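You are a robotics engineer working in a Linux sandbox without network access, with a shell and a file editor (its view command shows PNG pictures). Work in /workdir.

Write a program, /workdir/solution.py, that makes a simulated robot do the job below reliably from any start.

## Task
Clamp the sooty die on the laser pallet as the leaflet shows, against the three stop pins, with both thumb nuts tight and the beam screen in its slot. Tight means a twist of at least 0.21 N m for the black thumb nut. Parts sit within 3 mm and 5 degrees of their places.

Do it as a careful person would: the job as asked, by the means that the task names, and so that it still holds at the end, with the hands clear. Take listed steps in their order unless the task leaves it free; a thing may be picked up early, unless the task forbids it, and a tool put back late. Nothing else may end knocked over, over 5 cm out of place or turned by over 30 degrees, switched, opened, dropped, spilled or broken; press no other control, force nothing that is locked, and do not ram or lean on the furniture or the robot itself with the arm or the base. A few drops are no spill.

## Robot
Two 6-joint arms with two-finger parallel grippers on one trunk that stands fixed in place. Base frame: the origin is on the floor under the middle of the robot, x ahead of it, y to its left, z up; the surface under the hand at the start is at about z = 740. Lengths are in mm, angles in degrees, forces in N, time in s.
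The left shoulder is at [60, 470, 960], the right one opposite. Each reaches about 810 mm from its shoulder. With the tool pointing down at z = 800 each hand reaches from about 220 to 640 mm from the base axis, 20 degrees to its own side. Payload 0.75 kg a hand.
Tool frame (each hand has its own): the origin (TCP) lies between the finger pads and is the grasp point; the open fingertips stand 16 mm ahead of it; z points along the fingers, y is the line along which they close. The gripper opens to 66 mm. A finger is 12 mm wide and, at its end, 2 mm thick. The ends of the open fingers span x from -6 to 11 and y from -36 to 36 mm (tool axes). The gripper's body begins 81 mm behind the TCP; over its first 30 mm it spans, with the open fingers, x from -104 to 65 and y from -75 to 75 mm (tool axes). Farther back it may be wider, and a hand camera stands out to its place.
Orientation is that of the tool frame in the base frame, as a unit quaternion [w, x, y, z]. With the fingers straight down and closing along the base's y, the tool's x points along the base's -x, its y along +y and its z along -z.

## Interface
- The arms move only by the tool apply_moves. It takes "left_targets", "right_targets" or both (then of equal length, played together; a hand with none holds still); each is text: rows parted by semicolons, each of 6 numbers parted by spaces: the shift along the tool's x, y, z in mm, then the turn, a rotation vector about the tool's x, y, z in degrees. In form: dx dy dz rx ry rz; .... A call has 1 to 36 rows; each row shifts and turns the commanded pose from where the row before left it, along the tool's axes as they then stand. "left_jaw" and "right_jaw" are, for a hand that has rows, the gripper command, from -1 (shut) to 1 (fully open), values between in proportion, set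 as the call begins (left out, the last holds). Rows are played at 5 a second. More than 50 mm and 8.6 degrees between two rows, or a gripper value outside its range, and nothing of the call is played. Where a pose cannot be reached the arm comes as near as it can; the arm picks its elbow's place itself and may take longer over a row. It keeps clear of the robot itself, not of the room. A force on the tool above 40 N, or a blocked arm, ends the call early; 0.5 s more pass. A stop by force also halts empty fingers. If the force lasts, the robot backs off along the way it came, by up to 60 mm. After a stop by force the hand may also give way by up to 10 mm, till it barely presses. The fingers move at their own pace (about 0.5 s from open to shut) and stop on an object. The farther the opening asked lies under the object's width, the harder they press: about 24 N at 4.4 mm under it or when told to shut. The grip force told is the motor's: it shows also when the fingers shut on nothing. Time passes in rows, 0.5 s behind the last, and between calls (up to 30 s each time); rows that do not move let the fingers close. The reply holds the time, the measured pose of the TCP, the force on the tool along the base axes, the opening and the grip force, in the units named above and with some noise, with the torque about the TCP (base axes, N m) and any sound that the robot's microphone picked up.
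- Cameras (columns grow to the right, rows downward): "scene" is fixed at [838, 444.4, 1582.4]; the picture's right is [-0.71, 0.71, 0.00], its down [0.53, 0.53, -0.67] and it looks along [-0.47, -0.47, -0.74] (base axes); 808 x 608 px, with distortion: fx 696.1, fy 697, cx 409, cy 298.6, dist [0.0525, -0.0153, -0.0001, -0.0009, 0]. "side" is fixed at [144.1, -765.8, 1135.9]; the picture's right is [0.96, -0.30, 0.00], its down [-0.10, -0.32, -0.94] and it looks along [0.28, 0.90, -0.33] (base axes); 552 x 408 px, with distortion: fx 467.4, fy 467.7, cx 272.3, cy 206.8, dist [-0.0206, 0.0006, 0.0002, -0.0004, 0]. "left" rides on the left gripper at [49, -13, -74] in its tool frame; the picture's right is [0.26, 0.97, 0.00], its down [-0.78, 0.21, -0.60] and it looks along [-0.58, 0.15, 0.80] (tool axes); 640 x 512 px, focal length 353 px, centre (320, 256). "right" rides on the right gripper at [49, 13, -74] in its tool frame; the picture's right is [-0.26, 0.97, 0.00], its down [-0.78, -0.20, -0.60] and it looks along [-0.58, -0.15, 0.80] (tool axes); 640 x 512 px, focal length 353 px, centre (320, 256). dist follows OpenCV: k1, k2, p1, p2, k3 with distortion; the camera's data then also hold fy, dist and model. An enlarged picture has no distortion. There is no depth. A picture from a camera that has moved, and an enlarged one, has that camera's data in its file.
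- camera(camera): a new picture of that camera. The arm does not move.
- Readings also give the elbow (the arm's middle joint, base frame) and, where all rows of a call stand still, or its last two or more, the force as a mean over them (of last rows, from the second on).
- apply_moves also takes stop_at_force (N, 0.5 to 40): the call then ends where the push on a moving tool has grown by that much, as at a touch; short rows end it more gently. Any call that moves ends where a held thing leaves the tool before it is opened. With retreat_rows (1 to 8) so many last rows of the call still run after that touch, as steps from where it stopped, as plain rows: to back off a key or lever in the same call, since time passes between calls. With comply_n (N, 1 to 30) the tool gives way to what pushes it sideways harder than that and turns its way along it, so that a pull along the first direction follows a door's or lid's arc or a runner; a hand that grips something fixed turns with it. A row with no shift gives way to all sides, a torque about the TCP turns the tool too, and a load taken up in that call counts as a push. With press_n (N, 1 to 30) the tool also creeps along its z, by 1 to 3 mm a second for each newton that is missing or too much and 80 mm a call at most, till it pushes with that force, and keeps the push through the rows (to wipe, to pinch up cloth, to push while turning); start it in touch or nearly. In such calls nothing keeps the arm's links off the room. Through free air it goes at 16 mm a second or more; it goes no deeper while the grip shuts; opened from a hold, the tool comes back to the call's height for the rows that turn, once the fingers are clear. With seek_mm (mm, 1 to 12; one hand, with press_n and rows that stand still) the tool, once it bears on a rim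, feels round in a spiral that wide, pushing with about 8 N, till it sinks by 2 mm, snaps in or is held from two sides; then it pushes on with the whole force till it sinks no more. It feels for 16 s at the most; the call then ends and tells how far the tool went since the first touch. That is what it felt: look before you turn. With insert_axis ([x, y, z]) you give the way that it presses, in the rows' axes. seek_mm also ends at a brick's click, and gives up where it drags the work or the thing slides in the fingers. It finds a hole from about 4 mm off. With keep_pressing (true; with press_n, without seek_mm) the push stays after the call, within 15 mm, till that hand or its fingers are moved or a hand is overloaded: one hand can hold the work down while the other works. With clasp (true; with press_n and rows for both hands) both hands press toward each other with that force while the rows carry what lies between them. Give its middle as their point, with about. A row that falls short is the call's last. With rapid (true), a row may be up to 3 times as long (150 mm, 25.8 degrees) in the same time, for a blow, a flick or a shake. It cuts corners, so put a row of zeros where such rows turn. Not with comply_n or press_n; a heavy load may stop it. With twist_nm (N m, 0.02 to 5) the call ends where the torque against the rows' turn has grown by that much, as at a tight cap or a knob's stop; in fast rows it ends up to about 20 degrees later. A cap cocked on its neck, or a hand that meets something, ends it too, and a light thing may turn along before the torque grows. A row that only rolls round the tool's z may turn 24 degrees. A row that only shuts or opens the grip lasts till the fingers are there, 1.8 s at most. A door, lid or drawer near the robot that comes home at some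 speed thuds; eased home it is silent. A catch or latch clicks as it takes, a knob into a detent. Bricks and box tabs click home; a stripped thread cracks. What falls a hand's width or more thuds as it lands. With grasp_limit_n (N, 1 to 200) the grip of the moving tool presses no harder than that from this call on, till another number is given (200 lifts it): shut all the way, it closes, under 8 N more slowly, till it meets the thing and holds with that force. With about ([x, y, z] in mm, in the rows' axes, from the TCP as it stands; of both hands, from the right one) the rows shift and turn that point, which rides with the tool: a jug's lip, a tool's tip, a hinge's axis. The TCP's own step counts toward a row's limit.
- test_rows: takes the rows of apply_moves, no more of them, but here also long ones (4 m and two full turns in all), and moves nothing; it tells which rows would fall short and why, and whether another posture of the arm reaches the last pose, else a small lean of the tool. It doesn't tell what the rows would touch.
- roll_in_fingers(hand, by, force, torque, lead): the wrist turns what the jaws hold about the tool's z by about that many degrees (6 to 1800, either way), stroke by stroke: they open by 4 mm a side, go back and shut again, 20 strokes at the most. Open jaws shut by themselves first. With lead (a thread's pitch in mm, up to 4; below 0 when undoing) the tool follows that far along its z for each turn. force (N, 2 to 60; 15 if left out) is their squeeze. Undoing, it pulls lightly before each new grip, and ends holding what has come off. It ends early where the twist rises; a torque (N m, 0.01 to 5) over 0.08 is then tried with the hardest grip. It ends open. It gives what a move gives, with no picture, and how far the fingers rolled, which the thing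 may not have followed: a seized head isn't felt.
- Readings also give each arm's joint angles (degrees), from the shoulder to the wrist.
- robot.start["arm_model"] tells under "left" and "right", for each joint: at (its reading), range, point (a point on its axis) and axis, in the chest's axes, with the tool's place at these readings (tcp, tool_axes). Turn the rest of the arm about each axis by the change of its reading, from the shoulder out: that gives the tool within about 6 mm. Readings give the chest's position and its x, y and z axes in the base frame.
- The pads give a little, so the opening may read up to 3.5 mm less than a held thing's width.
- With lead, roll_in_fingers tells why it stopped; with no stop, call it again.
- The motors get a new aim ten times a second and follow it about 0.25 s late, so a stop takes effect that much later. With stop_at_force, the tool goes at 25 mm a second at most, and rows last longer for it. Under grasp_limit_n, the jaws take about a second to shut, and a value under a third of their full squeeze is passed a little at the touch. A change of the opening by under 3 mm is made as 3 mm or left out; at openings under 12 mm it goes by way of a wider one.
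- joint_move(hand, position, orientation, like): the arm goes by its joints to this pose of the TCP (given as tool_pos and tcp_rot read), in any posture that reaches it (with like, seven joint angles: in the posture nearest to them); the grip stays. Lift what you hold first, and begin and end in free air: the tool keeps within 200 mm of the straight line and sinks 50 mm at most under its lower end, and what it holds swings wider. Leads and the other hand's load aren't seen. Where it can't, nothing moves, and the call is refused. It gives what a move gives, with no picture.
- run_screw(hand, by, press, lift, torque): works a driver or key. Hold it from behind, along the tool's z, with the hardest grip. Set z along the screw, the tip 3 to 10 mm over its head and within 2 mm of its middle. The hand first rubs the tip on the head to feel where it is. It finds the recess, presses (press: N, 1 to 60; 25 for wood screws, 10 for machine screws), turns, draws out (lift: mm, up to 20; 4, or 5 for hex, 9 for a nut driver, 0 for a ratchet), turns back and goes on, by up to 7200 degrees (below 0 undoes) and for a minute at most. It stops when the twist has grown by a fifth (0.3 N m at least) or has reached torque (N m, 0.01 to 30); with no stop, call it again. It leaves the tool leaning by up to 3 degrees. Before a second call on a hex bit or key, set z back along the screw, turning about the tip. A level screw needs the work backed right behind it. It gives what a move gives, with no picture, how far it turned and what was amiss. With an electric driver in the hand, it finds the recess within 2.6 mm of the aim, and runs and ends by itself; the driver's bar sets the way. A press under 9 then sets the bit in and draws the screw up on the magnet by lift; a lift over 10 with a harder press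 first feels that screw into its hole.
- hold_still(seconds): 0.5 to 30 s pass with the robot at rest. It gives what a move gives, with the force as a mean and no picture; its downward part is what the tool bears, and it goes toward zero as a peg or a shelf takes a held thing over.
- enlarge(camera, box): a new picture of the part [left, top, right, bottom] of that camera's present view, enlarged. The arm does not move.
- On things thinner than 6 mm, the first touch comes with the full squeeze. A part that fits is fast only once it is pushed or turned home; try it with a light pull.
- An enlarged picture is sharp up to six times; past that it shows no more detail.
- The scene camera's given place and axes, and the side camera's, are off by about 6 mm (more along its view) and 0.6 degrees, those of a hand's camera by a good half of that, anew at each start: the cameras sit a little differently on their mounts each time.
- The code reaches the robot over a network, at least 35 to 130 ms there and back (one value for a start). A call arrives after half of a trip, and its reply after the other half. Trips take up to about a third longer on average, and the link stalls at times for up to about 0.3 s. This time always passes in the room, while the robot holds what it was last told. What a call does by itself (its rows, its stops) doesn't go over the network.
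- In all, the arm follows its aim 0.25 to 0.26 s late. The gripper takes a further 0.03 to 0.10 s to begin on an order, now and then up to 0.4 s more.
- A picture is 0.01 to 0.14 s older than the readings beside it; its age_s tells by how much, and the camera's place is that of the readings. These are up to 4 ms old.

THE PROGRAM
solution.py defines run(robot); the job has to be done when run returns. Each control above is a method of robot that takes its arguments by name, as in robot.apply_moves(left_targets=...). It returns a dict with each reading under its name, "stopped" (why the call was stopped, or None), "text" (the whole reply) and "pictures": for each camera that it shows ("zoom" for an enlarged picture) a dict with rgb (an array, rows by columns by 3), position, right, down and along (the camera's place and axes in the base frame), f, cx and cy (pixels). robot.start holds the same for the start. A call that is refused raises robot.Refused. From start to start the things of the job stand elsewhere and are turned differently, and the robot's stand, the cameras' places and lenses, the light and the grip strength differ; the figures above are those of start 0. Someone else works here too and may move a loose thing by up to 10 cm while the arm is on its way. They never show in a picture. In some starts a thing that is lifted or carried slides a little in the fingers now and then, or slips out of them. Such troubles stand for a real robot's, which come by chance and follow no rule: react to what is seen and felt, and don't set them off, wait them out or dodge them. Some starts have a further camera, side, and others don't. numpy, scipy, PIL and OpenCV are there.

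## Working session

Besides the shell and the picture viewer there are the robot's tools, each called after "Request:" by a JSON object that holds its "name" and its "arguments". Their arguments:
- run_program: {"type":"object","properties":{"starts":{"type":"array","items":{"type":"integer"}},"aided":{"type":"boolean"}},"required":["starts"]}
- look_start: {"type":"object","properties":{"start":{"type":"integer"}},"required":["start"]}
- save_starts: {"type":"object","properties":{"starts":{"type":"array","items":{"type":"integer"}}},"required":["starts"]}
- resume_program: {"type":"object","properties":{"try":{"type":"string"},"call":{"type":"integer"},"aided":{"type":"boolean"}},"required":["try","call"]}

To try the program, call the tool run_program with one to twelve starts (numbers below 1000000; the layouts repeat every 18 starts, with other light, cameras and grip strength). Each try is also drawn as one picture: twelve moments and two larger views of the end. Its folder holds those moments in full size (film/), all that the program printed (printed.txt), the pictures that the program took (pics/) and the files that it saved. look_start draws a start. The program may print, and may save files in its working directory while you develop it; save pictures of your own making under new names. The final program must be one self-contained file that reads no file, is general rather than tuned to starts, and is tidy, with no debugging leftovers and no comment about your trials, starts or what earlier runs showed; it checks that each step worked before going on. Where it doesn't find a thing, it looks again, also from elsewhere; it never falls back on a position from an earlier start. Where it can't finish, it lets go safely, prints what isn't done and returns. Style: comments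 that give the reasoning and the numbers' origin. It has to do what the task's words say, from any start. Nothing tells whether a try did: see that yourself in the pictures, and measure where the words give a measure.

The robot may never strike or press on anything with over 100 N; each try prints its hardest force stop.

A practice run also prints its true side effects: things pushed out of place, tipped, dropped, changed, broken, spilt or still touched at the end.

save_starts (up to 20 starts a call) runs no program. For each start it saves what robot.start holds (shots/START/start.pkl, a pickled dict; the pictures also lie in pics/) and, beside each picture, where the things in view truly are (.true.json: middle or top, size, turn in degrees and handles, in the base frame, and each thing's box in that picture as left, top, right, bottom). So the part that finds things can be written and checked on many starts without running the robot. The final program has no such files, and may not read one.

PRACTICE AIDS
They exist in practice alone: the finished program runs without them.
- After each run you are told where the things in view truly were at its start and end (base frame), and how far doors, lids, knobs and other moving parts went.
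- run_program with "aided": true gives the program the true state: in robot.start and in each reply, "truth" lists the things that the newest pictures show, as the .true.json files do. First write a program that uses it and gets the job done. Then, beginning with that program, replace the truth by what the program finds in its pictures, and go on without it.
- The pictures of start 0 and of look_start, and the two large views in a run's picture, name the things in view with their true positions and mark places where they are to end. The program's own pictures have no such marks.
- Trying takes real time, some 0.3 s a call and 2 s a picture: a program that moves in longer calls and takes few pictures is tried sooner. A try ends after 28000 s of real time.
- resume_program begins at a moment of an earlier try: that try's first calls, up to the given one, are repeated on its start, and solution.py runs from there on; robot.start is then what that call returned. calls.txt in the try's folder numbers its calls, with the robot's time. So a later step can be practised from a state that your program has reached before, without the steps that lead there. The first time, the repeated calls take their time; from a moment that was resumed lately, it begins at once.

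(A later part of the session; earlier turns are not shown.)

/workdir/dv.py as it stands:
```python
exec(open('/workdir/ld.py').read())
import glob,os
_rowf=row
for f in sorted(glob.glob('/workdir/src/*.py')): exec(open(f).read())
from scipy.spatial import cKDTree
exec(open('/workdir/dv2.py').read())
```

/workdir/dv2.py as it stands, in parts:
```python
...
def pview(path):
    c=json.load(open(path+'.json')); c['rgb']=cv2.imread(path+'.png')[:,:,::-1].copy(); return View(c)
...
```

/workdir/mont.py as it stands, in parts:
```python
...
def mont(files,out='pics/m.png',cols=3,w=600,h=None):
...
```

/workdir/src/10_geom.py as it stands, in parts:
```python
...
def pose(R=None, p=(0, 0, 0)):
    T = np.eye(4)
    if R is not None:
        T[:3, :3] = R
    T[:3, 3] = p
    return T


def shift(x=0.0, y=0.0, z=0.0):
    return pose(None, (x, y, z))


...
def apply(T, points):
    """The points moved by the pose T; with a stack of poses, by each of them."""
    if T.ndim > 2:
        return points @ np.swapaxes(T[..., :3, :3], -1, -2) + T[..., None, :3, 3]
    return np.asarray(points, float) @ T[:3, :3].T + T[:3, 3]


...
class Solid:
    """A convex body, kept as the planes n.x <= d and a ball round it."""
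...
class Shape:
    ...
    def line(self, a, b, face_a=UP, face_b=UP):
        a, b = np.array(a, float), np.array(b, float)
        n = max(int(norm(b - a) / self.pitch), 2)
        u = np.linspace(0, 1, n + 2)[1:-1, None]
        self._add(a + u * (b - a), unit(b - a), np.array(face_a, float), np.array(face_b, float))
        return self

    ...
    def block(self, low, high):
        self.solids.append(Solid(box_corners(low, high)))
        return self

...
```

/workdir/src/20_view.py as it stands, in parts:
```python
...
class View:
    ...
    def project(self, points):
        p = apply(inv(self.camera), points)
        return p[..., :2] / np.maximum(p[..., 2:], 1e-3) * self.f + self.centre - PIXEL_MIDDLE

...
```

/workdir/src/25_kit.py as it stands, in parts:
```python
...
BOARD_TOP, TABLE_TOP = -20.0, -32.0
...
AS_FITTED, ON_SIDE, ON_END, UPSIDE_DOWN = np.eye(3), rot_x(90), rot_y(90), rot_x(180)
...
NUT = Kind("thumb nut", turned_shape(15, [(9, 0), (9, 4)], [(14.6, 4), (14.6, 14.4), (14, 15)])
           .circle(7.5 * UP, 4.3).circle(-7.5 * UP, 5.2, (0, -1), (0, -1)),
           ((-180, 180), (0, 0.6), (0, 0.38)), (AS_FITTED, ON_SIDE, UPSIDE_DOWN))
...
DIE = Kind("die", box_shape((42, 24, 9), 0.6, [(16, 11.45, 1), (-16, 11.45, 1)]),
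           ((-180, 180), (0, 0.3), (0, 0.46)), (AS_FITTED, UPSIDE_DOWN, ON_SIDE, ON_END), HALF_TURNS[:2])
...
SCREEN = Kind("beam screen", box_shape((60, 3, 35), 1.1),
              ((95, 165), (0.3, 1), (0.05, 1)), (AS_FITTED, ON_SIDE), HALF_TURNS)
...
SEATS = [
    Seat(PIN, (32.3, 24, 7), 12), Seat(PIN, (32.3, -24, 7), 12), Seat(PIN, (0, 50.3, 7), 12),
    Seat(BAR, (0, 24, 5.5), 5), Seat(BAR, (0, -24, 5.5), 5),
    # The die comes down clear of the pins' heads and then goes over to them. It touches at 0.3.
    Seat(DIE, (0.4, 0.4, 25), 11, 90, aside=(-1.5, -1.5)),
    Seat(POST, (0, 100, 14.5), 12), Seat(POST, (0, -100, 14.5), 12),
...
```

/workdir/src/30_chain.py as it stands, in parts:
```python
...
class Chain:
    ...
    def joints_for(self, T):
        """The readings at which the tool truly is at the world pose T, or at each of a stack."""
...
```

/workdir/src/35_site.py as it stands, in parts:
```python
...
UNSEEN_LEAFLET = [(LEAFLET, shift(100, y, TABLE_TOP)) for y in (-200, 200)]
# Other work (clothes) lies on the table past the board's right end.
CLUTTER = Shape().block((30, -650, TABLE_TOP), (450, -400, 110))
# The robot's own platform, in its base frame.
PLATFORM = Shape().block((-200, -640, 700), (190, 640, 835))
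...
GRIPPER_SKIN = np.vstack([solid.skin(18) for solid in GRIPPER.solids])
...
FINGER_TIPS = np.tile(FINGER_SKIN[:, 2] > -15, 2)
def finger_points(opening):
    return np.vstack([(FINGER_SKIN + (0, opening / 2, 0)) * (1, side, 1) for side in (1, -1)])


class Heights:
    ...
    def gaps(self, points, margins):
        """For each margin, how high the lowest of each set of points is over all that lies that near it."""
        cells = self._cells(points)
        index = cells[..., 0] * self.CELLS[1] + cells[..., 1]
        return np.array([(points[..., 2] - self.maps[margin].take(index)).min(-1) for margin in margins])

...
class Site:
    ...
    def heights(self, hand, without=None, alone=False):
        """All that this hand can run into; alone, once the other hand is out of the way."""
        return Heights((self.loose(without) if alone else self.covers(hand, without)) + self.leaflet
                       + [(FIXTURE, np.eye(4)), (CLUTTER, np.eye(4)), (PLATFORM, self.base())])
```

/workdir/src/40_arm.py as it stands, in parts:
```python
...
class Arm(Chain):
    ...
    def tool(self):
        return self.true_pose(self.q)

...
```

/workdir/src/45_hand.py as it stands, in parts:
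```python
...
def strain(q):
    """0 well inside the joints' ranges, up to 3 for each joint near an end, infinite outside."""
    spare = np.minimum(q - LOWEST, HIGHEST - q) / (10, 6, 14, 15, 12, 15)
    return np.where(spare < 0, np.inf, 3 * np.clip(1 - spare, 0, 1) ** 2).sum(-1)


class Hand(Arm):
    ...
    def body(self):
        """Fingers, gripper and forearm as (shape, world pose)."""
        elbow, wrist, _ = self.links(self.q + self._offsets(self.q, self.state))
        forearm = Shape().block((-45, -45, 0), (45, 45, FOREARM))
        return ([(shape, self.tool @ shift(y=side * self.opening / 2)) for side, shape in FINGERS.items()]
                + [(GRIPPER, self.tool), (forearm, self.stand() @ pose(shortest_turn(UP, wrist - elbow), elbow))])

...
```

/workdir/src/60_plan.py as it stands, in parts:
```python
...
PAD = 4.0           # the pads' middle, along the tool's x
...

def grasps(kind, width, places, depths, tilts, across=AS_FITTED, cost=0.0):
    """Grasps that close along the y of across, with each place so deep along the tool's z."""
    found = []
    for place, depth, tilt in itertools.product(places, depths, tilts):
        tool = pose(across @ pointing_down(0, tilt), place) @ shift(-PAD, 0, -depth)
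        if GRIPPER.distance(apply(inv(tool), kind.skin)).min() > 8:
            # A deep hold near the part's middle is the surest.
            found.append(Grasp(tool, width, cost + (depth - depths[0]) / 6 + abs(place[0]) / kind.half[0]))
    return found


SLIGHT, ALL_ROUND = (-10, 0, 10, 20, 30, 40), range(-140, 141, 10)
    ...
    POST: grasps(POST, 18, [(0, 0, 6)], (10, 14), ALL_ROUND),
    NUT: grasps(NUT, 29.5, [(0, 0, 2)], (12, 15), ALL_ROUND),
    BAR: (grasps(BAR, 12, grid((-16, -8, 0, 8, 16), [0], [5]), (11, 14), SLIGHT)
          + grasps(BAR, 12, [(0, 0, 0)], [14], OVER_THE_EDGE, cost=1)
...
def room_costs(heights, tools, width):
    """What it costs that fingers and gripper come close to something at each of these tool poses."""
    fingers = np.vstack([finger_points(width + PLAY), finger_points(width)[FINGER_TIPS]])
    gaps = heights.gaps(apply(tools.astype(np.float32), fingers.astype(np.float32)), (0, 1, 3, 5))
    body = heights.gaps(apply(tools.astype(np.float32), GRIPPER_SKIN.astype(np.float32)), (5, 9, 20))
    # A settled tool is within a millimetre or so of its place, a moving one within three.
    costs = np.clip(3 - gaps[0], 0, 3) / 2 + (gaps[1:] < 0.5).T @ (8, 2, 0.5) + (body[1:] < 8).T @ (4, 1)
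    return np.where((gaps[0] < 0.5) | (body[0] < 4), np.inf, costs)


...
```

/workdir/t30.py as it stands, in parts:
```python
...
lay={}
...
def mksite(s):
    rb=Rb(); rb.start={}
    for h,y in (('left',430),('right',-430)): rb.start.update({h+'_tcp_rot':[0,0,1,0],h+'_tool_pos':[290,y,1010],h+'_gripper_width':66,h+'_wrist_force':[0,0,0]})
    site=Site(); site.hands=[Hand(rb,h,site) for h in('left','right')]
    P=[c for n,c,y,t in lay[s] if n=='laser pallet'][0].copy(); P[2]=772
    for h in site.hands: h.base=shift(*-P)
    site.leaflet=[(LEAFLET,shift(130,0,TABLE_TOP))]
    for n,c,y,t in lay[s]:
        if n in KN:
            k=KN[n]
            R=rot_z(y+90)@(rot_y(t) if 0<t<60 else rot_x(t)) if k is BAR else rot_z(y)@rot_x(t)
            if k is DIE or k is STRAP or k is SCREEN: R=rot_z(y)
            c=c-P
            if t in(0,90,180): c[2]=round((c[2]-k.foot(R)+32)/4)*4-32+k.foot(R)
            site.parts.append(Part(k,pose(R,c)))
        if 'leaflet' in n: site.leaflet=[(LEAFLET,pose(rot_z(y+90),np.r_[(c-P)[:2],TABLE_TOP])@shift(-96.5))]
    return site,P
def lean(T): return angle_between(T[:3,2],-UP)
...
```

```bash
cd /workdir; cat > t31.py <<'E'
exec(open('t30.py').read().split("if __name__")[0])
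def upto(site,n):
    for seat in SEATS[:n]:
        p=[p for p in site.parts if p.kind is seat.kind and not p.seat][0]; p.pose=seat.pose@shift(z=-8*(seat.kind is NUT)); p.seat=seat
def show(site,part,T,gs,tag):
    for h in site.hands:
        H=site.heights(h,part,True); k=part.kind
        for g in gs:
            for A in T@k.turns:
                t=A@g.tool
                if lean(t)>62 or abs(t[2,1])>.1: continue
                q=h.joints_for(t); st=strain(q)
                if st<99:
                    f=np.vstack([finger_points(g.width+PLAY),finger_points(g.width)[FINGER_TIPS]])
                    print(tag,h.side,'lean %.0f'%lean(t),apply(g.tool,(4,0,14)).round(),'q',q.round(),'st %.1f %.1f'%(st,strain(h.joints_for(shift(z=60)@t))),'room',room_costs(H,t[None],g.width),H.gaps(apply(t,f),(0,1,3,5)).round(),H.gaps(apply(t,GRIPPER_SKIN),(5,9,20)).round())
if __name__=='__main__':
  for s in (3,4):
    site,P=mksite(s); upto(site,5); part=[p for p in site.parts if p.kind is DIE][0]
    show(site,part,part.pose,GRASPS[DIE][:6]+GRASPS[DIE][12:22],'pick'); show(site,part,SEATS[5].pose,GRASPS[DIE][:6]+GRASPS[DIE][12:22],'seat')
  site,P=mksite(4); upto(site,12); part=[p for p in site.parts if p.kind is SCREEN][0]; gs=[g for g in GRASPS[SCREEN] if abs(g.tool[0,3])>35]
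  show(site,part,SEATS[12].pose,gs,'seat'); show(site,part,part.pose,gs[::3],'pick')
E
python t31.py
```

```text
pick left lean 50 [-2.  0. -1.] q [ 54.  65.  53.  58.  32. 101.] st 1.4 0.0 room [inf] [2. 2. 2. 2.] [-93. -93. -93.]
pick left lean 45 [-1.  0. -1.] q [ 54.  66.  48.  45.  36. 114.] st 2.0 0.0 room [inf] [2. 2. 2. 2.] [-79. -79. -79.]
pick left lean 45 [ 1.  0. -1.] q [ 55.  67.  45.  43.  37. -63.] st 2.7 0.0 room [5.52] [2. 2. 2. 2.] [  5.   5. -21.]
pick left lean 50 [ 2.  0. -1.] q [ 54.  65.  51.  56.  33. -76.] st 1.5 0.0 room [inf] [2. 2. 2. 2.] [ -4.  -4. -40.]
pick right lean 10 [-1.  0. -3.] q [ 40.  34.  99.  12.  41. 122.] st 0.0 0.0 room [0.47] [2. 2. 2. 2.] [18. 18. 18.]
pick right lean 10 [-1.  0. -3.] q [ 47.  43.  82.  -8.  63. -39.] st 0.0 0.0 room [0.47] [2. 2. 2. 2.] [18. 18. 18.]
pick right lean 0 [ 0.  0. -3.] q [ 44.  37.  92.  -0.  51. 134.] st 0.0 0.0 room [0.09] [3. 3. 3. 3.] [22. 22. 22.]
pick right lean 0 [ 0.  0. -3.] q [ 44.  38.  90.   0.  51. -46.] st 0.0 0.0 room [0.09] [3. 3. 3. 3.] [22. 22. 22.]
pick right lean 10 [ 1.  0. -3.] q [ 47.  42.  84.  -8.  62. 141.] st 0.0 0.0 room [0.47] [2. 2. 2. 2.] [17. 17. 17.]
pick right lean 10 [ 1.  0. -3.] q [ 41.  35.  98.  11.  41. -57.] st 0.0 0.0 room [0.47] [2. 2. 2. 2.] [17. 17. 17.]
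pick right lean 20 [ 1.  0. -3.] q [ 49.  47.  75. -13.  74. 145.] st 0.0 0.0 room [0.73] [2. 2. 2. 2.] [9. 9. 9.]
pick right lean 20 [ 1.  0. -3.] q [ 37.  33. 104.  29.  34. -76.] st 0.0 0.0 room [0.73] [2. 2. 2. 2.] [9. 9. 9.]
pick right lean 30 [ 2.  0. -3.] q [ 52.  54.  65. -18.  86. 147.] st 0.0 0.0 room [inf] [1. 1. 1. 1.] [-1. -1. -1.]
pick right lean 30 [ 2.  0. -3.] q [  33.   33.  109.   52.   32. -100.] st 0.0 0.0 room [inf] [1. 1. 1. 1.] [-1. -1. -1.]
pick right lean 40 [ 2.  0. -2.] q [ 54.  61.  54. -23.  98. 147.] st 0.0 0.0 room [5.9] [1. 1. 1. 1.] [ 15.  -8. -12.]
pick right lean 40 [ 2.  0. -2.] q [  30.   34.  112.   74.   36. -124.] st 0.0 0.0 room [5.9] [1. 1. 1. 1.] [ 15.   3. -12.]
pick right lean 50 [-2.  0. -1.] q [ 25.  38. 115.  90.  44.  37.] st 0.0 0.0 room [inf] [2. 2. 2. 2.] [  3.   3. -21.]
pick right lean 45 [-1.  0. -1.] q [ 27.  36. 114.  83.  39.  45.] st 0.0 0.0 room [1.55] [2. 2. 2. 2.] [ 11.  11. -15.]
pick right lean 40 [-1.  0. -2.] q [ 29.  35. 113.  75.  36.  54.] st 0.0 0.0 room [5.55] [2. 2. 2. 2.] [15. -8. -8.]
pick right lean 40 [-1.  0. -2.] q [ 54.  63.  50. -22. 100. -33.] st 0.5 0.0 room [inf] [2. 2. 2. 2.] [-65. -65. -65.]
pick right lean 40 [ 1.  0. -2.] q [ 54.  61.  53. -23.  99. 147.] st 0.0 0.0 room [5.52] [2. 2. 2. 2.] [ 16.  -7. -12.]
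pick right lean 40 [ 1.  0. -2.] q [  30.   34.  112.   74.   36. -124.] st 0.0 0.0 room [5.52] [2. 2. 2. 2.] [ 16.   4. -12.]
pick right lean 45 [ 1.  0. -1.] q [ 55.  66.  46. -25. 105. 146.] st 2.1 0.1 room [5.52] [2. 2. 2. 2.] [  5.   5. -21.]
pick right lean 45 [ 1.  0. -1.] q [  28.   35.  114.   82.   39. -134.] st 0.0 0.0 room [1.52] [2. 2. 2. 2.] [ 12.  12. -18.]
pick right lean 50 [ 2.  0. -1.] q [  26.   37.  114.   89.   44. -141.] st 0.0 0.0 room [1.48] [2. 2. 2. 2.] [  8.   8. -25.]
seat left lean 10 [-1.  0. -3.] q [ 44.  41.  78.   9.  55. 129.] st 0.0 0.0 room [0.] [15. 14. 10.  6.] [60. 60. 44.]
seat left lean 10 [-1.  0. -3.] q [ 50.  53.  53.  -7.  81. -39.] st 0.0 0.0 room [0.] [18. 14. 13.  9.] [60. 60. 44.]
seat left lean 0 [ 0.  0. -3.] q [ 47.  45.  68.  -0.  66. 137.] st 0.0 0.0 room [0.] [18. 18. 16. 12.] [82. 45. 45.]
seat left lean 0 [ 0.  0. -3.] q [ 47.  47.  66.   0.  68. -43.] st 0.0 0.0 room [0.] [18. 18. 16. 12.] [82. 45. 45.]
seat left lean 10 [ 1.  0. -3.] q [ 49.  52.  56.  -7.  80. 141.] st 0.0 0.0 room [0.] [16. 14. 13.  9.] [33. 33. 33.]
seat left lean 10 [ 1.  0. -3.] q [ 44.  42.  76.   9.  56. -50.] st 0.0 0.0 room [0.] [16. 14. 10.  6.] [33. 33. 33.]
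seat left lean 20 [ 1.  0. -3.] q [ 51.  61.  40. -12.  95. 142.] st 0.9 2.7 room [0.] [10. 10.  7.  4.] [25. 25. 19.]
seat left lean 20 [ 1.  0. -3.] q [ 41.  38.  84.  21.  46. -62.] st 0.0 0.0 room [0.] [10.  8.  7.  3.] [25. 25. 19.]
seat left lean 30 [ 2.  0. -3.] q [ 38.  37.  91.  38.  39. -79.] st 0.0 0.0 room [1.] [5. 4. 4. 1.] [13. 12.  6.]
seat left lean 40 [ 2.  0. -2.] q [  35.   37.   96.   60.   37. -101.] st 0.0 0.0 room [4.31] [ 1.  1.  0. -1.] [ 8.  8. -3.]
seat left lean 50 [-2.  0. -1.] q [ 32.  38. 101.  80.  41.  57.] st 0.0 0.0 room [inf] [-1. -1. -2. -3.] [ 6.  6. -6.]
seat left lean 45 [-1.  0. -1.] q [33. 37. 99. 71. 39. 66.] st 0.0 0.0 room [8.7] [ 1.  1. -0. -2.] [13.  1. -1.]
seat left lean 40 [-1.  0. -2.] q [35. 37. 97. 61. 37. 77.] st 0.0 0.0 room [5.96] [ 2.  2.  1. -1.] [55.  8.  7.]
seat left lean 40 [ 1.  0. -2.] q [  35.   36.   97.   60.   38. -101.] st 0.0 0.0 room [1.93] [ 2.  2.  1. -0.] [ 9.  9. -2.]
seat left lean 45 [ 1.  0. -1.] q [  34.   37.   99.   70.   39. -112.] st 0.0 0.0 room [inf] [ 1.  1. -0. -2.] [  3.   3. -10.]
seat left lean 50 [ 2.  0. -1.] q [  32.   38.  100.   79.   41. -121.] st 0.0 0.0 room [inf] [-1. -1. -1. -3.] [ 32.  -4. -18.]
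seat right lean 30 [ 2.  0. -3.] q [ 51.  59.  46.  23.  53. -50.] st 0.1 0.5 room [1.] [7. 5. 4. 1.] [20. 12.  3.]
seat right lean 40 [ 2.  0. -2.] q [ 49.  55.  59.  40.  41. -66.] st 0.0 0.0 room [1.81] [ 2.  1.  1. -1.] [ 8.  8. -3.]
seat right lean 50 [-2.  0. -1.] q [47. 54. 69. 65. 36. 89.] st 0.0 0.0 room [inf] [-1. -1. -1. -3.] [  6.  -5. -42.]
seat right lean 45 [-1.  0. -1.] q [ 48.  54.  65.  53.  37. 101.] st 0.0 0.0 room [8.7] [ 1.  1. -0. -2.] [ 13.   1. -29.]
seat right lean 40 [-1.  0. -2.] q [ 48.  54.  61.  41.  40. 112.] st 0.0 0.0 room [5.5] [ 3.  2.  1. -1.] [  8.   8. -15.]
seat right lean 40 [ 1.  0. -2.] q [ 49.  55.  59.  40.  41. -66.] st 0.0 0.0 room [1.5] [ 3.  2.  2. -0.] [ 9.  9. -2.]
seat right lean 45 [ 1.  0. -1.] q [ 48.  54.  64.  51.  38. -77.] st 0.0 0.0 room [inf] [ 1.  1.  1. -2.] [  3.   3. -10.]
seat right lean 50 [ 2.  0. -1.] q [ 47.  54.  67.  63.  36. -89.] st 0.0 0.0 room [inf] [-1. -1. -1. -3.] [  1.  -4. -18.]
pick right lean 10 [-1.  0. -3.] q [ 36.  40.  88.  11.  47. 119.] st 0.0 0.0 room [0.47] [2. 2. 2. 2.] [18. 18. 18.]
pick right lean 10 [-1.  0. -3.] q [ 43.  49.  70.  -8.  68. -43.] st 0.0 0.0 room [0.47] [2. 2. 2. 2.] [18. 18. 18.]
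pick right lean 0 [ 0.  0. -3.] q [ 40.  43.  80.  -0.  56. 130.] st 0.0 0.0 room [0.09] [3. 3. 3. 3.] [22. 22. 22.]
pick right lean 0 [ 0.  0. -3.] q [ 40.  44.  79.   0.  57. -50.] st 0.0 0.0 room [0.09] [3. 3. 3. 3.] [22. 22. 22.]
pick right lean 10 [ 1.  0. -3.] q [ 43.  48.  72.  -8.  67. 136.] st 0.0 0.0 room [0.47] [2. 2. 2. 2.] [17. 17. 17.]
pick right lean 10 [ 1.  0. -3.] q [ 37.  41.  86.  11.  48. -60.] st 0.0 0.0 room [0.47] [2. 2. 2. 2.] [17. 17. 17.]
pick right lean 20 [ 1.  0. -3.] q [ 45.  54.  62. -14.  79. 140.] st 0.0 0.0 room [0.73] [2. 2. 2. 2.] [9. 9. 9.]
pick right lean 20 [ 1.  0. -3.] q [ 33.  39.  92.  26.  41. -75.] st 0.0 0.0 room [0.73] [2. 2. 2. 2.] [9. 9. 9.]
pick right lean 30 [ 2.  0. -3.] q [ 48.  61.  50. -20.  92. 141.] st 0.0 0.0 room [inf] [1. 1. 1. 1.] [-1. -1. -1.]
pick right lean 30 [ 2.  0. -3.] q [ 30.  38.  97.  45.  38. -95.] st 0.0 0.0 room [inf] [1. 1. 1. 1.] [-1. -1. -1.]
pick right lean 40 [ 2.  0. -2.] q [  26.   39.  101.   65.   40. -116.] st 0.0 0.0 room [5.9] [1. 1. 1. 1.] [ 15.   3. -12.]
pick right lean 50 [-2.  0. -1.] q [ 22.  42. 103.  80.  46.  46.] st 0.0 0.0 room [inf] [2. 2. 2. 2.] [  3.   3. -21.]
pick right lean 45 [-1.  0. -1.] q [ 24.  41. 103.  73.  42.  54.] st 0.0 0.0 room [1.55] [2. 2. 2. 2.] [ 11.  11. -15.]
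pick right lean 40 [-1.  0. -2.] q [ 25.  39. 102.  65.  40.  63.] st 0.0 0.0 room [5.55] [2. 2. 2. 2.] [15. -8. -8.]
pick right lean 40 [ 1.  0. -2.] q [  26.   39.  101.   65.   40. -116.] st 0.0 0.0 room [5.52] [2. 2. 2. 2.] [ 16.   4. -12.]
pick right lean 45 [ 1.  0. -1.] q [  25.   40.  102.   73.   42. -124.] st 0.0 0.0 room [1.52] [2. 2. 2. 2.] [ 12.  12. -18.]
pick right lean 50 [ 2.  0. -1.] q [  23.   42.  103.   80.   46. -132.] st 0.0 0.0 room [1.48] [2. 2. 2. 2.] [  8.   8. -25.]
seat left lean 10 [-1.  0. -3.] q [ 40.  48.  64.   9.  62. 126.] st 0.0 0.0 room [0.] [15. 14. 10.  6.] [60. 60. 44.]
seat left lean 0 [ 0.  0. -3.] q [ 43.  54.  52.  -0.  74. 133.] st 0.0 0.0 room [0.] [18. 18. 16. 12.] [82. 45. 45.]
seat left lean 0 [ 0.  0. -3.] q [ 44.  55.  49.   0.  76. -46.] st 0.0 0.3 room [0.] [18. 18. 16. 12.] [82. 45. 45.]
seat left lean 10 [ 1.  0. -3.] q [ 46.  63.  35.  -7.  90. 136.] st 3.1 inf room [0.] [16. 14. 13.  9.] [33. 33. 33.]
seat left lean 10 [ 1.  0. -3.] q [ 41.  49.  61.   8.  63. -53.] st 0.0 0.0 room [0.] [16. 14. 10.  6.] [33. 33. 33.]
seat left lean 20 [ 1.  0. -3.] q [ 38.  45.  71.  20.  53. -63.] st 0.0 0.0 room [0.] [10.  8.  7.  3.] [25. 25. 19.]
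seat left lean 30 [ 2.  0. -3.] q [ 35.  43.  78.  35.  46. -77.] st 0.0 0.0 room [1.] [5. 4. 4. 1.] [13. 12.  6.]
seat left lean 40 [ 2.  0. -2.] q [ 32.  43.  84.  53.  43. -95.] st 0.0 0.0 room [4.31] [ 1.  1.  0. -1.] [ 8.  8. -3.]
seat left lean 50 [-2.  0. -1.] q [28. 44. 89. 72. 45. 65.] st 0.0 0.0 room [inf] [-1. -1. -2. -3.] [ 6.  6. -6.]
seat left lean 45 [-1.  0. -1.] q [30. 43. 87. 63. 44. 74.] st 0.0 0.0 room [8.7] [ 1.  1. -0. -2.] [13.  1. -1.]
seat left lean 40 [-1.  0. -2.] q [31. 43. 85. 54. 43. 83.] st 0.0 0.0 room [5.96] [ 2.  2.  1. -1.] [55.  8.  7.]
seat left lean 40 [ 1.  0. -2.] q [ 32.  43.  84.  53.  43. -95.] st 0.0 0.0 room [1.93] [ 2.  2.  1. -0.] [ 9.  9. -2.]
seat left lean 45 [ 1.  0. -1.] q [  30.   43.   86.   62.   44. -104.] st 0.0 0.0 room [inf] [ 1.  1. -0. -2.] [  3.   3. -10.]
seat left lean 50 [ 2.  0. -1.] q [  29.   44.   88.   71.   45. -113.] st 0.0 0.0 room [inf] [-1. -1. -1. -3.] [ 32.  -4. -18.]
seat right lean 40 [ 2.  0. -2.] q [ 45.  65.  39.  35.  51. -61.] st 2.8 2.2 room [1.81] [ 2.  1.  1. -1.] [ 8.  8. -3.]
seat right lean 50 [-2.  0. -1.] q [43. 61. 53. 56. 42. 98.] st 0.0 0.0 room [inf] [-1. -1. -1. -3.] [  6.  -5. -42.]
seat right lean 45 [-1.  0. -1.] q [ 44.  62.  48.  46.  45. 108.] st 0.1 0.0 room [8.7] [ 1.  1. -0. -2.] [ 13.   1. -29.]
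seat right lean 40 [-1.  0. -2.] q [ 45.  64.  42.  37.  50. 117.] st 1.2 0.9 room [5.5] [ 3.  2.  1. -1.] [  8.   8. -15.]
seat right lean 40 [ 1.  0. -2.] q [ 45.  65.  39.  36.  51. -61.] st 2.5 2.1 room [1.5] [ 3.  2.  2. -0.] [ 9.  9. -2.]
seat right lean 45 [ 1.  0. -1.] q [ 44.  63.  46.  45.  46. -70.] st 0.3 0.2 room [inf] [ 1.  1.  1. -2.] [  3.   3. -10.]
seat right lean 50 [ 2.  0. -1.] q [ 43.  62.  51.  55.  43. -80.] st 0.0 0.0 room [inf] [-1. -1. -1. -3.] [  1.  -4. -18.]
seat left lean 0 [-45.   0.  16.] q [ 37.  58.  41.   0.  81. -53.] st 0.8 inf room [0.] [36. 36. 29. 24.] [64. 62. 62.]
seat left lean 10 [-44.   0.  16.] q [ 34.  51.  54.   9.  69. -59.] st 0.0 0.0 room [0.] [35. 35. 28. 27.] [58. 58. 56.]
seat left lean 20 [-43.   0.  16.] q [ 31.  48.  63.  20.  60. -68.] st 0.0 0.0 room [0.] [34. 34. 25. 23.] [57. 54. 50.]
seat left lean 30 [-42.   0.  17.] q [ 28.  45.  70.  33.  54. -80.] st 0.0 0.0 room [0.] [34. 34. 25. 21.] [55. 50. 43.]
seat left lean 40 [-41.   0.  17.] q [ 25.  45.  75.  48.  52. -94.] st 0.0 0.0 room [0.] [35. 35. 25. 17.] [44. 44. 41.]
seat left lean 50 [-40.   0.  18.] q [  22.   46.   79.   63.   53. -108.] st 0.0 0.0 room [0.] [35. 35. 26.  8.] [45. 45. 31.]
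seat left lean 60 [-40.   0.  19.] q [  20.   48.   81.   76.   57. -120.] st 0.0 0.0 room [0.5] [36. 36. 30. -2.] [49. 33. 17.]
seat left lean 10 [29.  0. 16.] q [ 34.  53.  52.   9.  70. 122.] st 0.0 0.1 room [0.] [25. 23. 11. 10.] [56. 56. 54.]
seat left lean 10 [44.  0. 16.] q [ 33.  50.  56.   9.  68. 120.] st 0.0 0.0 room [0.] [35. 35. 28. 27.] [58. 58. 56.]
seat left lean 0 [45.  0. 16.] q [ 36.  56.  44.  -0.  80. 126.] st 0.2 1.9 room [0.] [36. 36. 29. 24.] [64. 62. 62.]
seat left lean 30 [48.  0. 17.] q [ 36.  57.  48.  28.  60. -65.] st 0.0 0.3 room [0.] [24. 22. 20. 19.] [38. 38. 20.]
seat left lean 40 [49.  0. 17.] q [ 33.  54.  58.  43.  53. -79.] st 0.0 0.0 room [5.] [21. 20. 19. 17.] [21.  7.  4.]
seat right lean 50 [-40.   0.  18.] q [ 37.  63.  44.  52.  51. -79.] st 0.8 0.6 room [0.] [35. 35. 26.  8.] [47. 34. 31.]
seat right lean 60 [-40.   0.  19.] q [ 35.  63.  51.  70.  49. -96.] st 0.3 0.0 room [0.5] [36. 36. 30. -2.] [35. 35. 17.]
pick right lean 10 [-46.   0.  16.] q [ 35.  53.  52.   9.  69. 123.] st 0.0 0.0 room [0.] [34. 34. 31. 31.] [115. 115. 115.]
pick right lean 10 [-46.   0.  16.] q [ 34.  52.  55.  -8.  79. -54.] st 0.0 0.0 room [0.] [34. 34. 31. 31.] [115. 115. 115.]
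pick right lean 20 [-43.   0.  16.] q [ 24.  41.  77.  22.  55. -77.] st 0.0 0.0 room [0.] [34. 33. 33. 33.] [123. 123. 123.]
pick right lean 50 [-40.   0.  18.] q [  15.   43.   87.   64.   56. -117.] st 0.0 0.0 room [inf] [36. 31. 31. 31.] [-43. -52. -62.]
pick right lean 10 [44.  0. 16.] q [ 27.  43.  72.  10.  61. 112.] st 0.0 0.0 room [0.] [33. 33. 33. 32.] [11. 11. 11.]
pick right lean 20 [47.  0. 16.] q [ 37.  57.  46. -16.  89. 129.] st 0.1 0.8 room [0.] [37. 37. 34. 31.] [96. 96. 96.]
pick right lean 20 [47.  0. 16.] q [ 33.  50.  60.  19.  60. -65.] st 0.0 0.0 room [0.] [37. 37. 34. 31.] [96. 96. 96.]
```

```bash
cd /workdir; cat > t32.py <<'E'
exec(open('t30.py').read().split("if __name__")[0])
ims=[]
for s in range(18):
    v=pview(glob.glob(f'shots/{s}/pics/*scene.png')[0][:-4]); P=[c for n,c,y,t in lay[s] if n=='laser pallet'][0].copy(); P[2]=740
    xs,ys=np.meshgrid(np.arange(-250,450,1.5),np.arange(-750,-150,1.5),indexing='ij'); pts=np.dstack([xs,ys,0*xs])+P
    px=v.project(pts).astype(np.float32); im=cv2.remap(v.rgb[:,:,::-1].copy(),px,None,cv2.INTER_LINEAR)
    for x in (0,100,200): cv2.line(im,(0,int((x+250)/1.5)),(400,int((x+250)/1.5)),(0,0,255),1)
    for y in (-400,-500): cv2.line(im,(int((y+750)/1.5),0),(int((y+750)/1.5),500),(0,0,255),1)
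    e=v.camera[:3,3]-P; cv2.putText(im,'%d eye %d %d'%(s,e[0],e[1]),(5,20),0,.7,(0,255,255),2); ims.append(im)
mont(ims,cols=6,w=320,h=374)
E
python t32.py
```

```text
(no output)
```

View /workdir/pics/m.png

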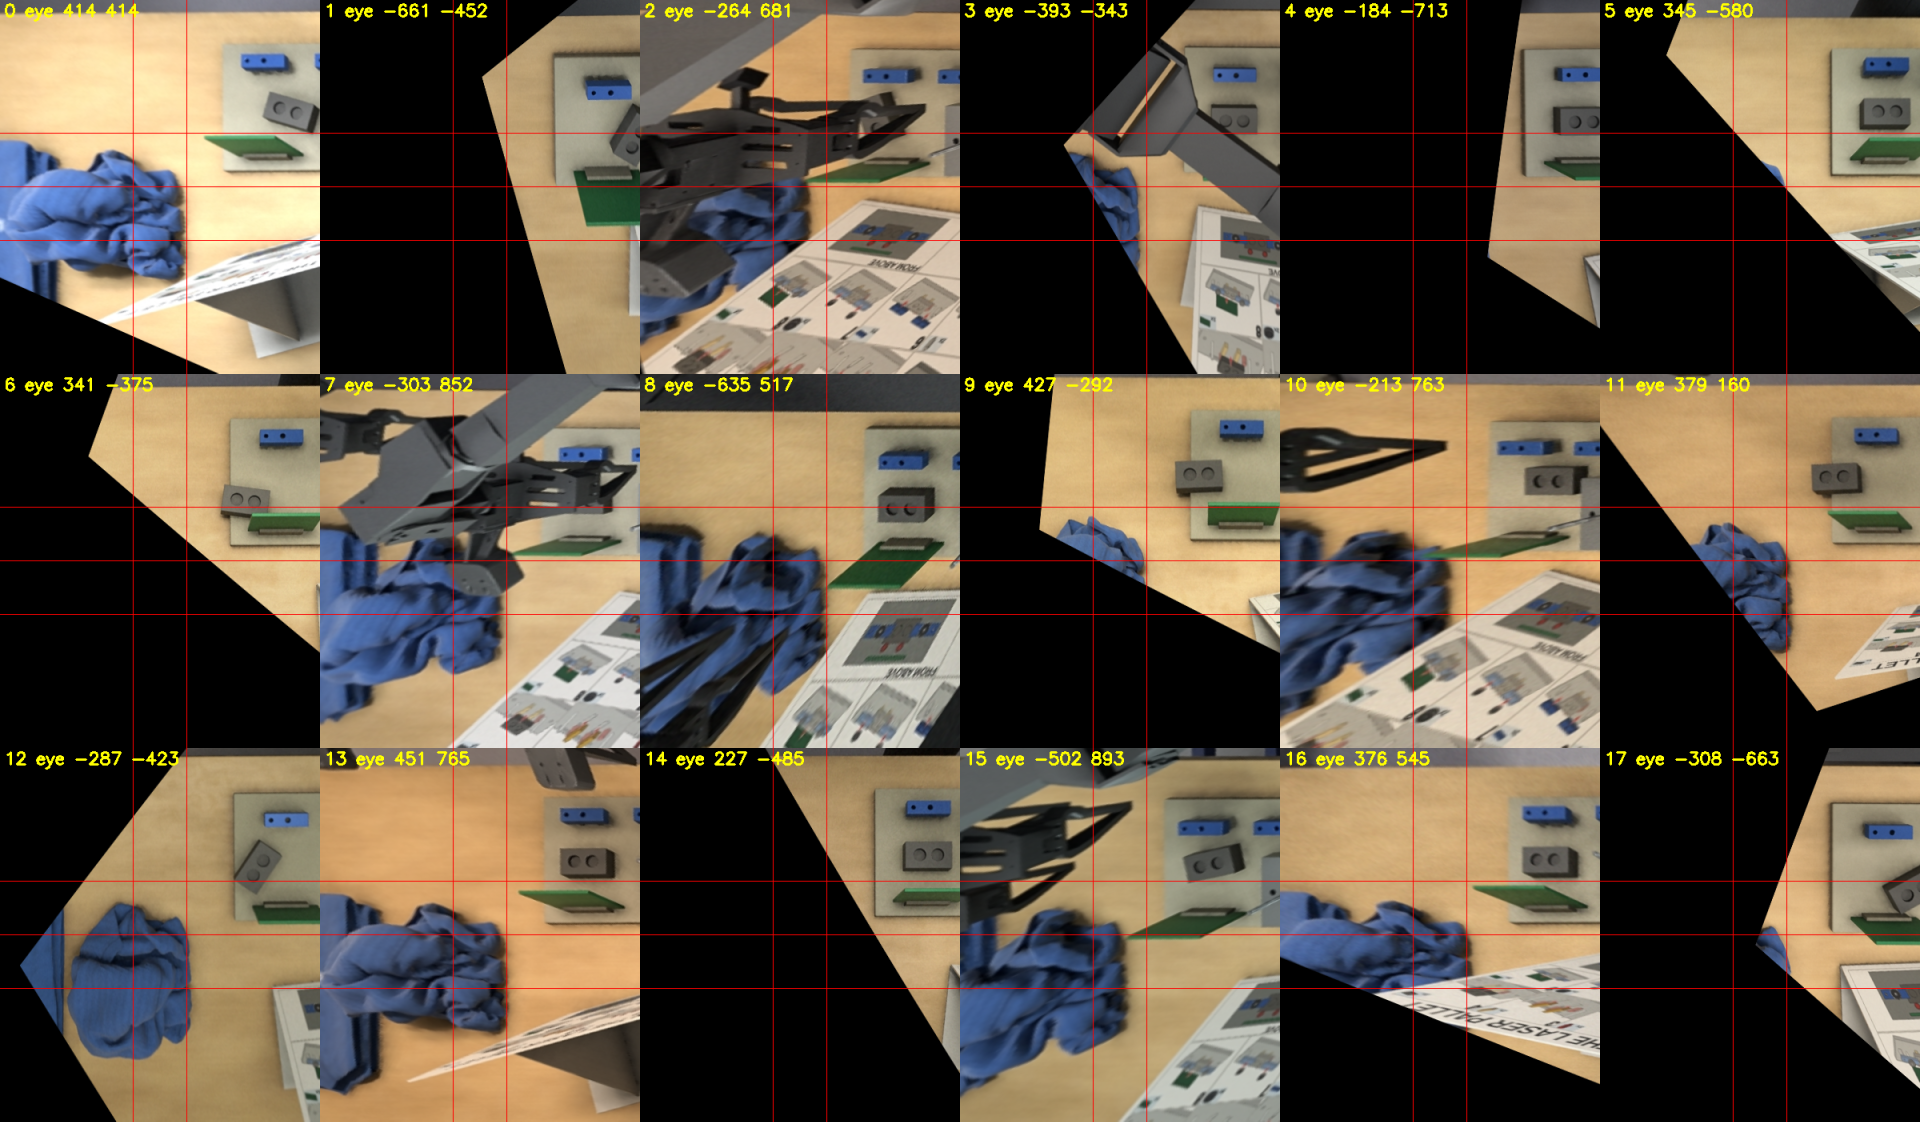

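```bash
cd /workdir; python - <<'E'
s=open('src/35_site.py').read()
s=s.replace('''# Other work (clothes) lies on the table past the board's right end.
CLUTTER = Shape().block((30, -650, TABLE_TOP), (450, -400, 110))
''','''# A heap of clothes, some 85 mm high, lies on the table past the board's right end.
CLUTTER = Shape()
CLUTTER.solids.append(Solid([(x, y, z) for x in (30, 450) for y, z in (
    (-395, TABLE_TOP), (-395, 10), (-460, 80), (-650, 80), (-650, TABLE_TOP))]))
''')
open('src/35_site.py','w').write(s)
s=open('src/60_plan.py').read()
s=s.replace('''def grasps(kind, width, places, depths, tilts, across=AS_FITTED, cost=0.0):''','''def grasps(kind, width, places, depths, tilts, across=AS_FITTED, cost=0.0, pad=PAD):''').replace("shift(-PAD, 0, -depth)","shift(-pad, 0, -depth)")
s=s.replace('''    NUT: grasps(NUT, 29.5, [(0, 0, 2)], (12, 15), ALL_ROUND),
''','''    # A nut on its head has its rim at the ground: only the pads' lowest corners get at that.
    NUT: (grasps(NUT, 29.5, [(0, 0, 2)], (12, 15), ALL_ROUND)
          + grasps(NUT, 29.5, [(0, 0, 1)], [15], (-140, -135, -130), cost=1, pad=6.5)),
''')
s=s.replace("(body[1:] < 8).T @ (4, 1)","(body[1:] < 8).T @ (8, 2)")
open('src/60_plan.py','w').write(s)
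E
python t30.py 1 2 3 4 6 7 8 > /tmp/a.txt & python t30.py 10 11 12 13 15 16 17 > /tmp/b.txt; wait; cat /tmp/a.txt /tmp/b.txt
```

```text
1 [474.  80.] 9s Lpin 0(0>0); Lpin 0(10>10); Lpin 0(0>0); Lbar 2(10>10); Lbar 1(10>10); Ldie 7(40>40); Lpost 0(0>0); Lpost 2(30>30); Llamp 0(0>0); Rlamp 2(20>20); Lnut 0(0>0); Lnut 1(20>20); Rreen 7(50>50)
2 [474. -20.] 20s Lpin 1(20>20); Lpin 4(30>30); Lpin 0(10>10); Lbar 2(20>20); Lbar 20(0>0)@-112,60; Rbar 12(45>45)@-20,-170; Rbar 1(10>10); Rdie 2(10>10); Lpost 0(0>0); Lpost 6(10>10)@-112,-20; Rpost 0(0>0); Rlamp 4(30>30); Rlamp 0(0>0); Lnut 0(10>10); Rnut 0(0>0); Rreen 2(20>20)
3 [424.  80.] 11s Lpin 0(0>0); Lpin 0(0>0); Lpin 0(0>0); Lbar 2(10>10); Lbar 0(0>0); Rdie 9(0>0)@-20,-170; Ldie 2(30>30); Lpost 0(0>0); Lpost 0(10>10); Llamp 0(0>0); Rlamp 1(10>10); Lnut 0(0>0); Lnut 0(10>10); Rreen 4(30>30)
4 [474.  80.] 9s Lpin 0(0>0); Lpin 0(10>10); Lpin 9(30>60); Lbar 2(10>10); Lbar 1(10>10); Rdie 16(0>0)@-20,-280; Rdie 10(40>40); Lpost 0(0>0); Lpost 2(30>30); Llamp 0(0>0); Rlamp 2(20>20); Lnut 0(0>0); Lnut 1(20>20); Rreen 7(50>50)
6 [474.  80.] 13s Lpin 0(0>0); Lpin 0(10>10); Lpin 0(0>0); Lbar 2(10>10); Lbar 1(10>10); Rdie 18(20>20)@-20,-280; Rdie 10(40>40); Lpost 0(0>0); Lpost 2(30>30); Llamp 0(0>0); Rlamp 2(20>20); Lnut 0(0>0); Lnut 1(20>20); Rreen 7(50>50)
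7 [474.  30.] 15s Lpin 0(10>10); Lpin 1(20>20); Lpin 0(0>0); Lbar 2(10>10); Lbar 1(20>20); Rdie 7(10>10)@-112,20; Ldie 1(10>10); Lpost 0(0>0); Lpost 4(40>40); Llamp 3(10>10); Rlamp 1(10>10); Lnut 0(0>0); Lnut 16(40>50)@-112,140; Lnut 5(40>50); Rreen 4(40>40)
8 [424. 130.] 10s Lpin 0(0>0); Lpin 0(0>0); Lpin 0(0>0); Lbar 2(7>20); Lbar 0(0>0); Rdie 7(0>0)@-20,-170; Ldie 1(20>20); Lpost 0(0>0); Lpost 0(0>0); Llamp 0(0>0); Llamp 1(20>20); Lnut 0(0>0); Lnut 0(0>0); Rreen 6(50>50)
10 [474.  80.] 9s Lpin 0(0>0); Lpin 0(10>10); Lpin 6(30>60); Lbar 2(10>10); Lbar 1(10>10); Ldie 9(40>40); Lpost 0(0>0); Lpost 2(30>30); Llamp 0(0>0); Rlamp 2(20>20); Lnut 0(0>0); Lnut 1(20>20); Rreen 7(50>50)
11 [474.  30.] 21s Lpin 0(10>10); Lpin 1(20>20); Lpin 6(30>60); Lbar 3(10>10); Lbar 9(10>10); Rdie 4(30>30); Lpost 0(0>0); Lpost 4(40>40); Llamp 3(10>10); Rlamp 1(10>10); Lnut 11(0>0)@-112,-20; Rnut 5(40>50); Lnut 11(0>0)@-112,-20; Rnut 5(40>50); Rreen 4(40>40)
12 [524.  30.] 23s Lpin 1(20>20); Lpin 3(30>30); Lpin 13(20>20)@-112,140; Lpin 5(40>50); Lbar 2(2>20); Lbar 5(30>30); Rdie 16(40>50)@-112,-20; Ldie 5(60>30); Lpost 0(0>0); Lpost 7(10>10)@-112,-20; Rpost 1(10>10); Rlamp 8(10>10)@-112,-20; Llamp 1(10>10); Rlamp 2(20>20); Lnut 0(10>10); Rnut 3(30>30); Rreen 15(40>40)@-134,-30; Lreen 5(40>40)
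13 [424.  80.] 14s Lpin 0(0>0); Lpin 0(0>0); Lpin 0(0>0); Lbar 2(10>10); Lbar 1(10>10); Rdie 9(0>0)@-20,-170; Ldie 2(30>30); Lpost 0(0>0); Lpost 12(0>0)@-112,180; Lpost 5(40>50); Llamp 0(0>0); Rlamp 1(10>10); Lnut 0(0>0); Lnut 0(10>10); Rreen 4(30>30)
15 [524.  80.] 9s Lpin 1(20>20); Lpin 1(20>20); Lpin 0(0>0); Lbar 2(10>10); Lbar 2(20>20); Rdie 21(30>60)@-112,60; Ldie 5(60>30); Lpost 0(0>0); Lpost 6(40>40); Llamp 2(10>10); Rlamp 4(40>40); Lnut 0(0>0); Lnut 2(30>30); Rreen 15(40>40)@-134,-80; Lreen 3(30>30)
16 [474.  80.] 10s Lpin 0(0>0); Lpin 0(10>10); Lpin 0(0>0); Lbar 2(10>10); Lbar 1(10>10); Rdie 16(0>0)@-20,-280; Rdie 10(40>40); Lpost 0(0>0); Lpost 2(30>30); Llamp 0(0>0); Rlamp 2(20>20); Lnut 0(0>0); Lnut 1(20>20); Rreen 7(50>50)
17 [424. -70.] 18s Lpin 2(20>20); Lpin 8(50>50); Lpin 12(0>0)@-112,60; Lpin 5(40>50); Lbar 3(30>30); Lbar 6(0>0)@-112,60; Rbar 0(0>0); Rdie 1(20>20); Lpost 0(0>0); Lpost 6(0>0)@-112,60; Rpost 0(0>0); Rlamp 1(10>10); Rlamp 0(0>0); Lnut 0(10>10); Rnut 0(10>10); Rreen 0(10>10)
```

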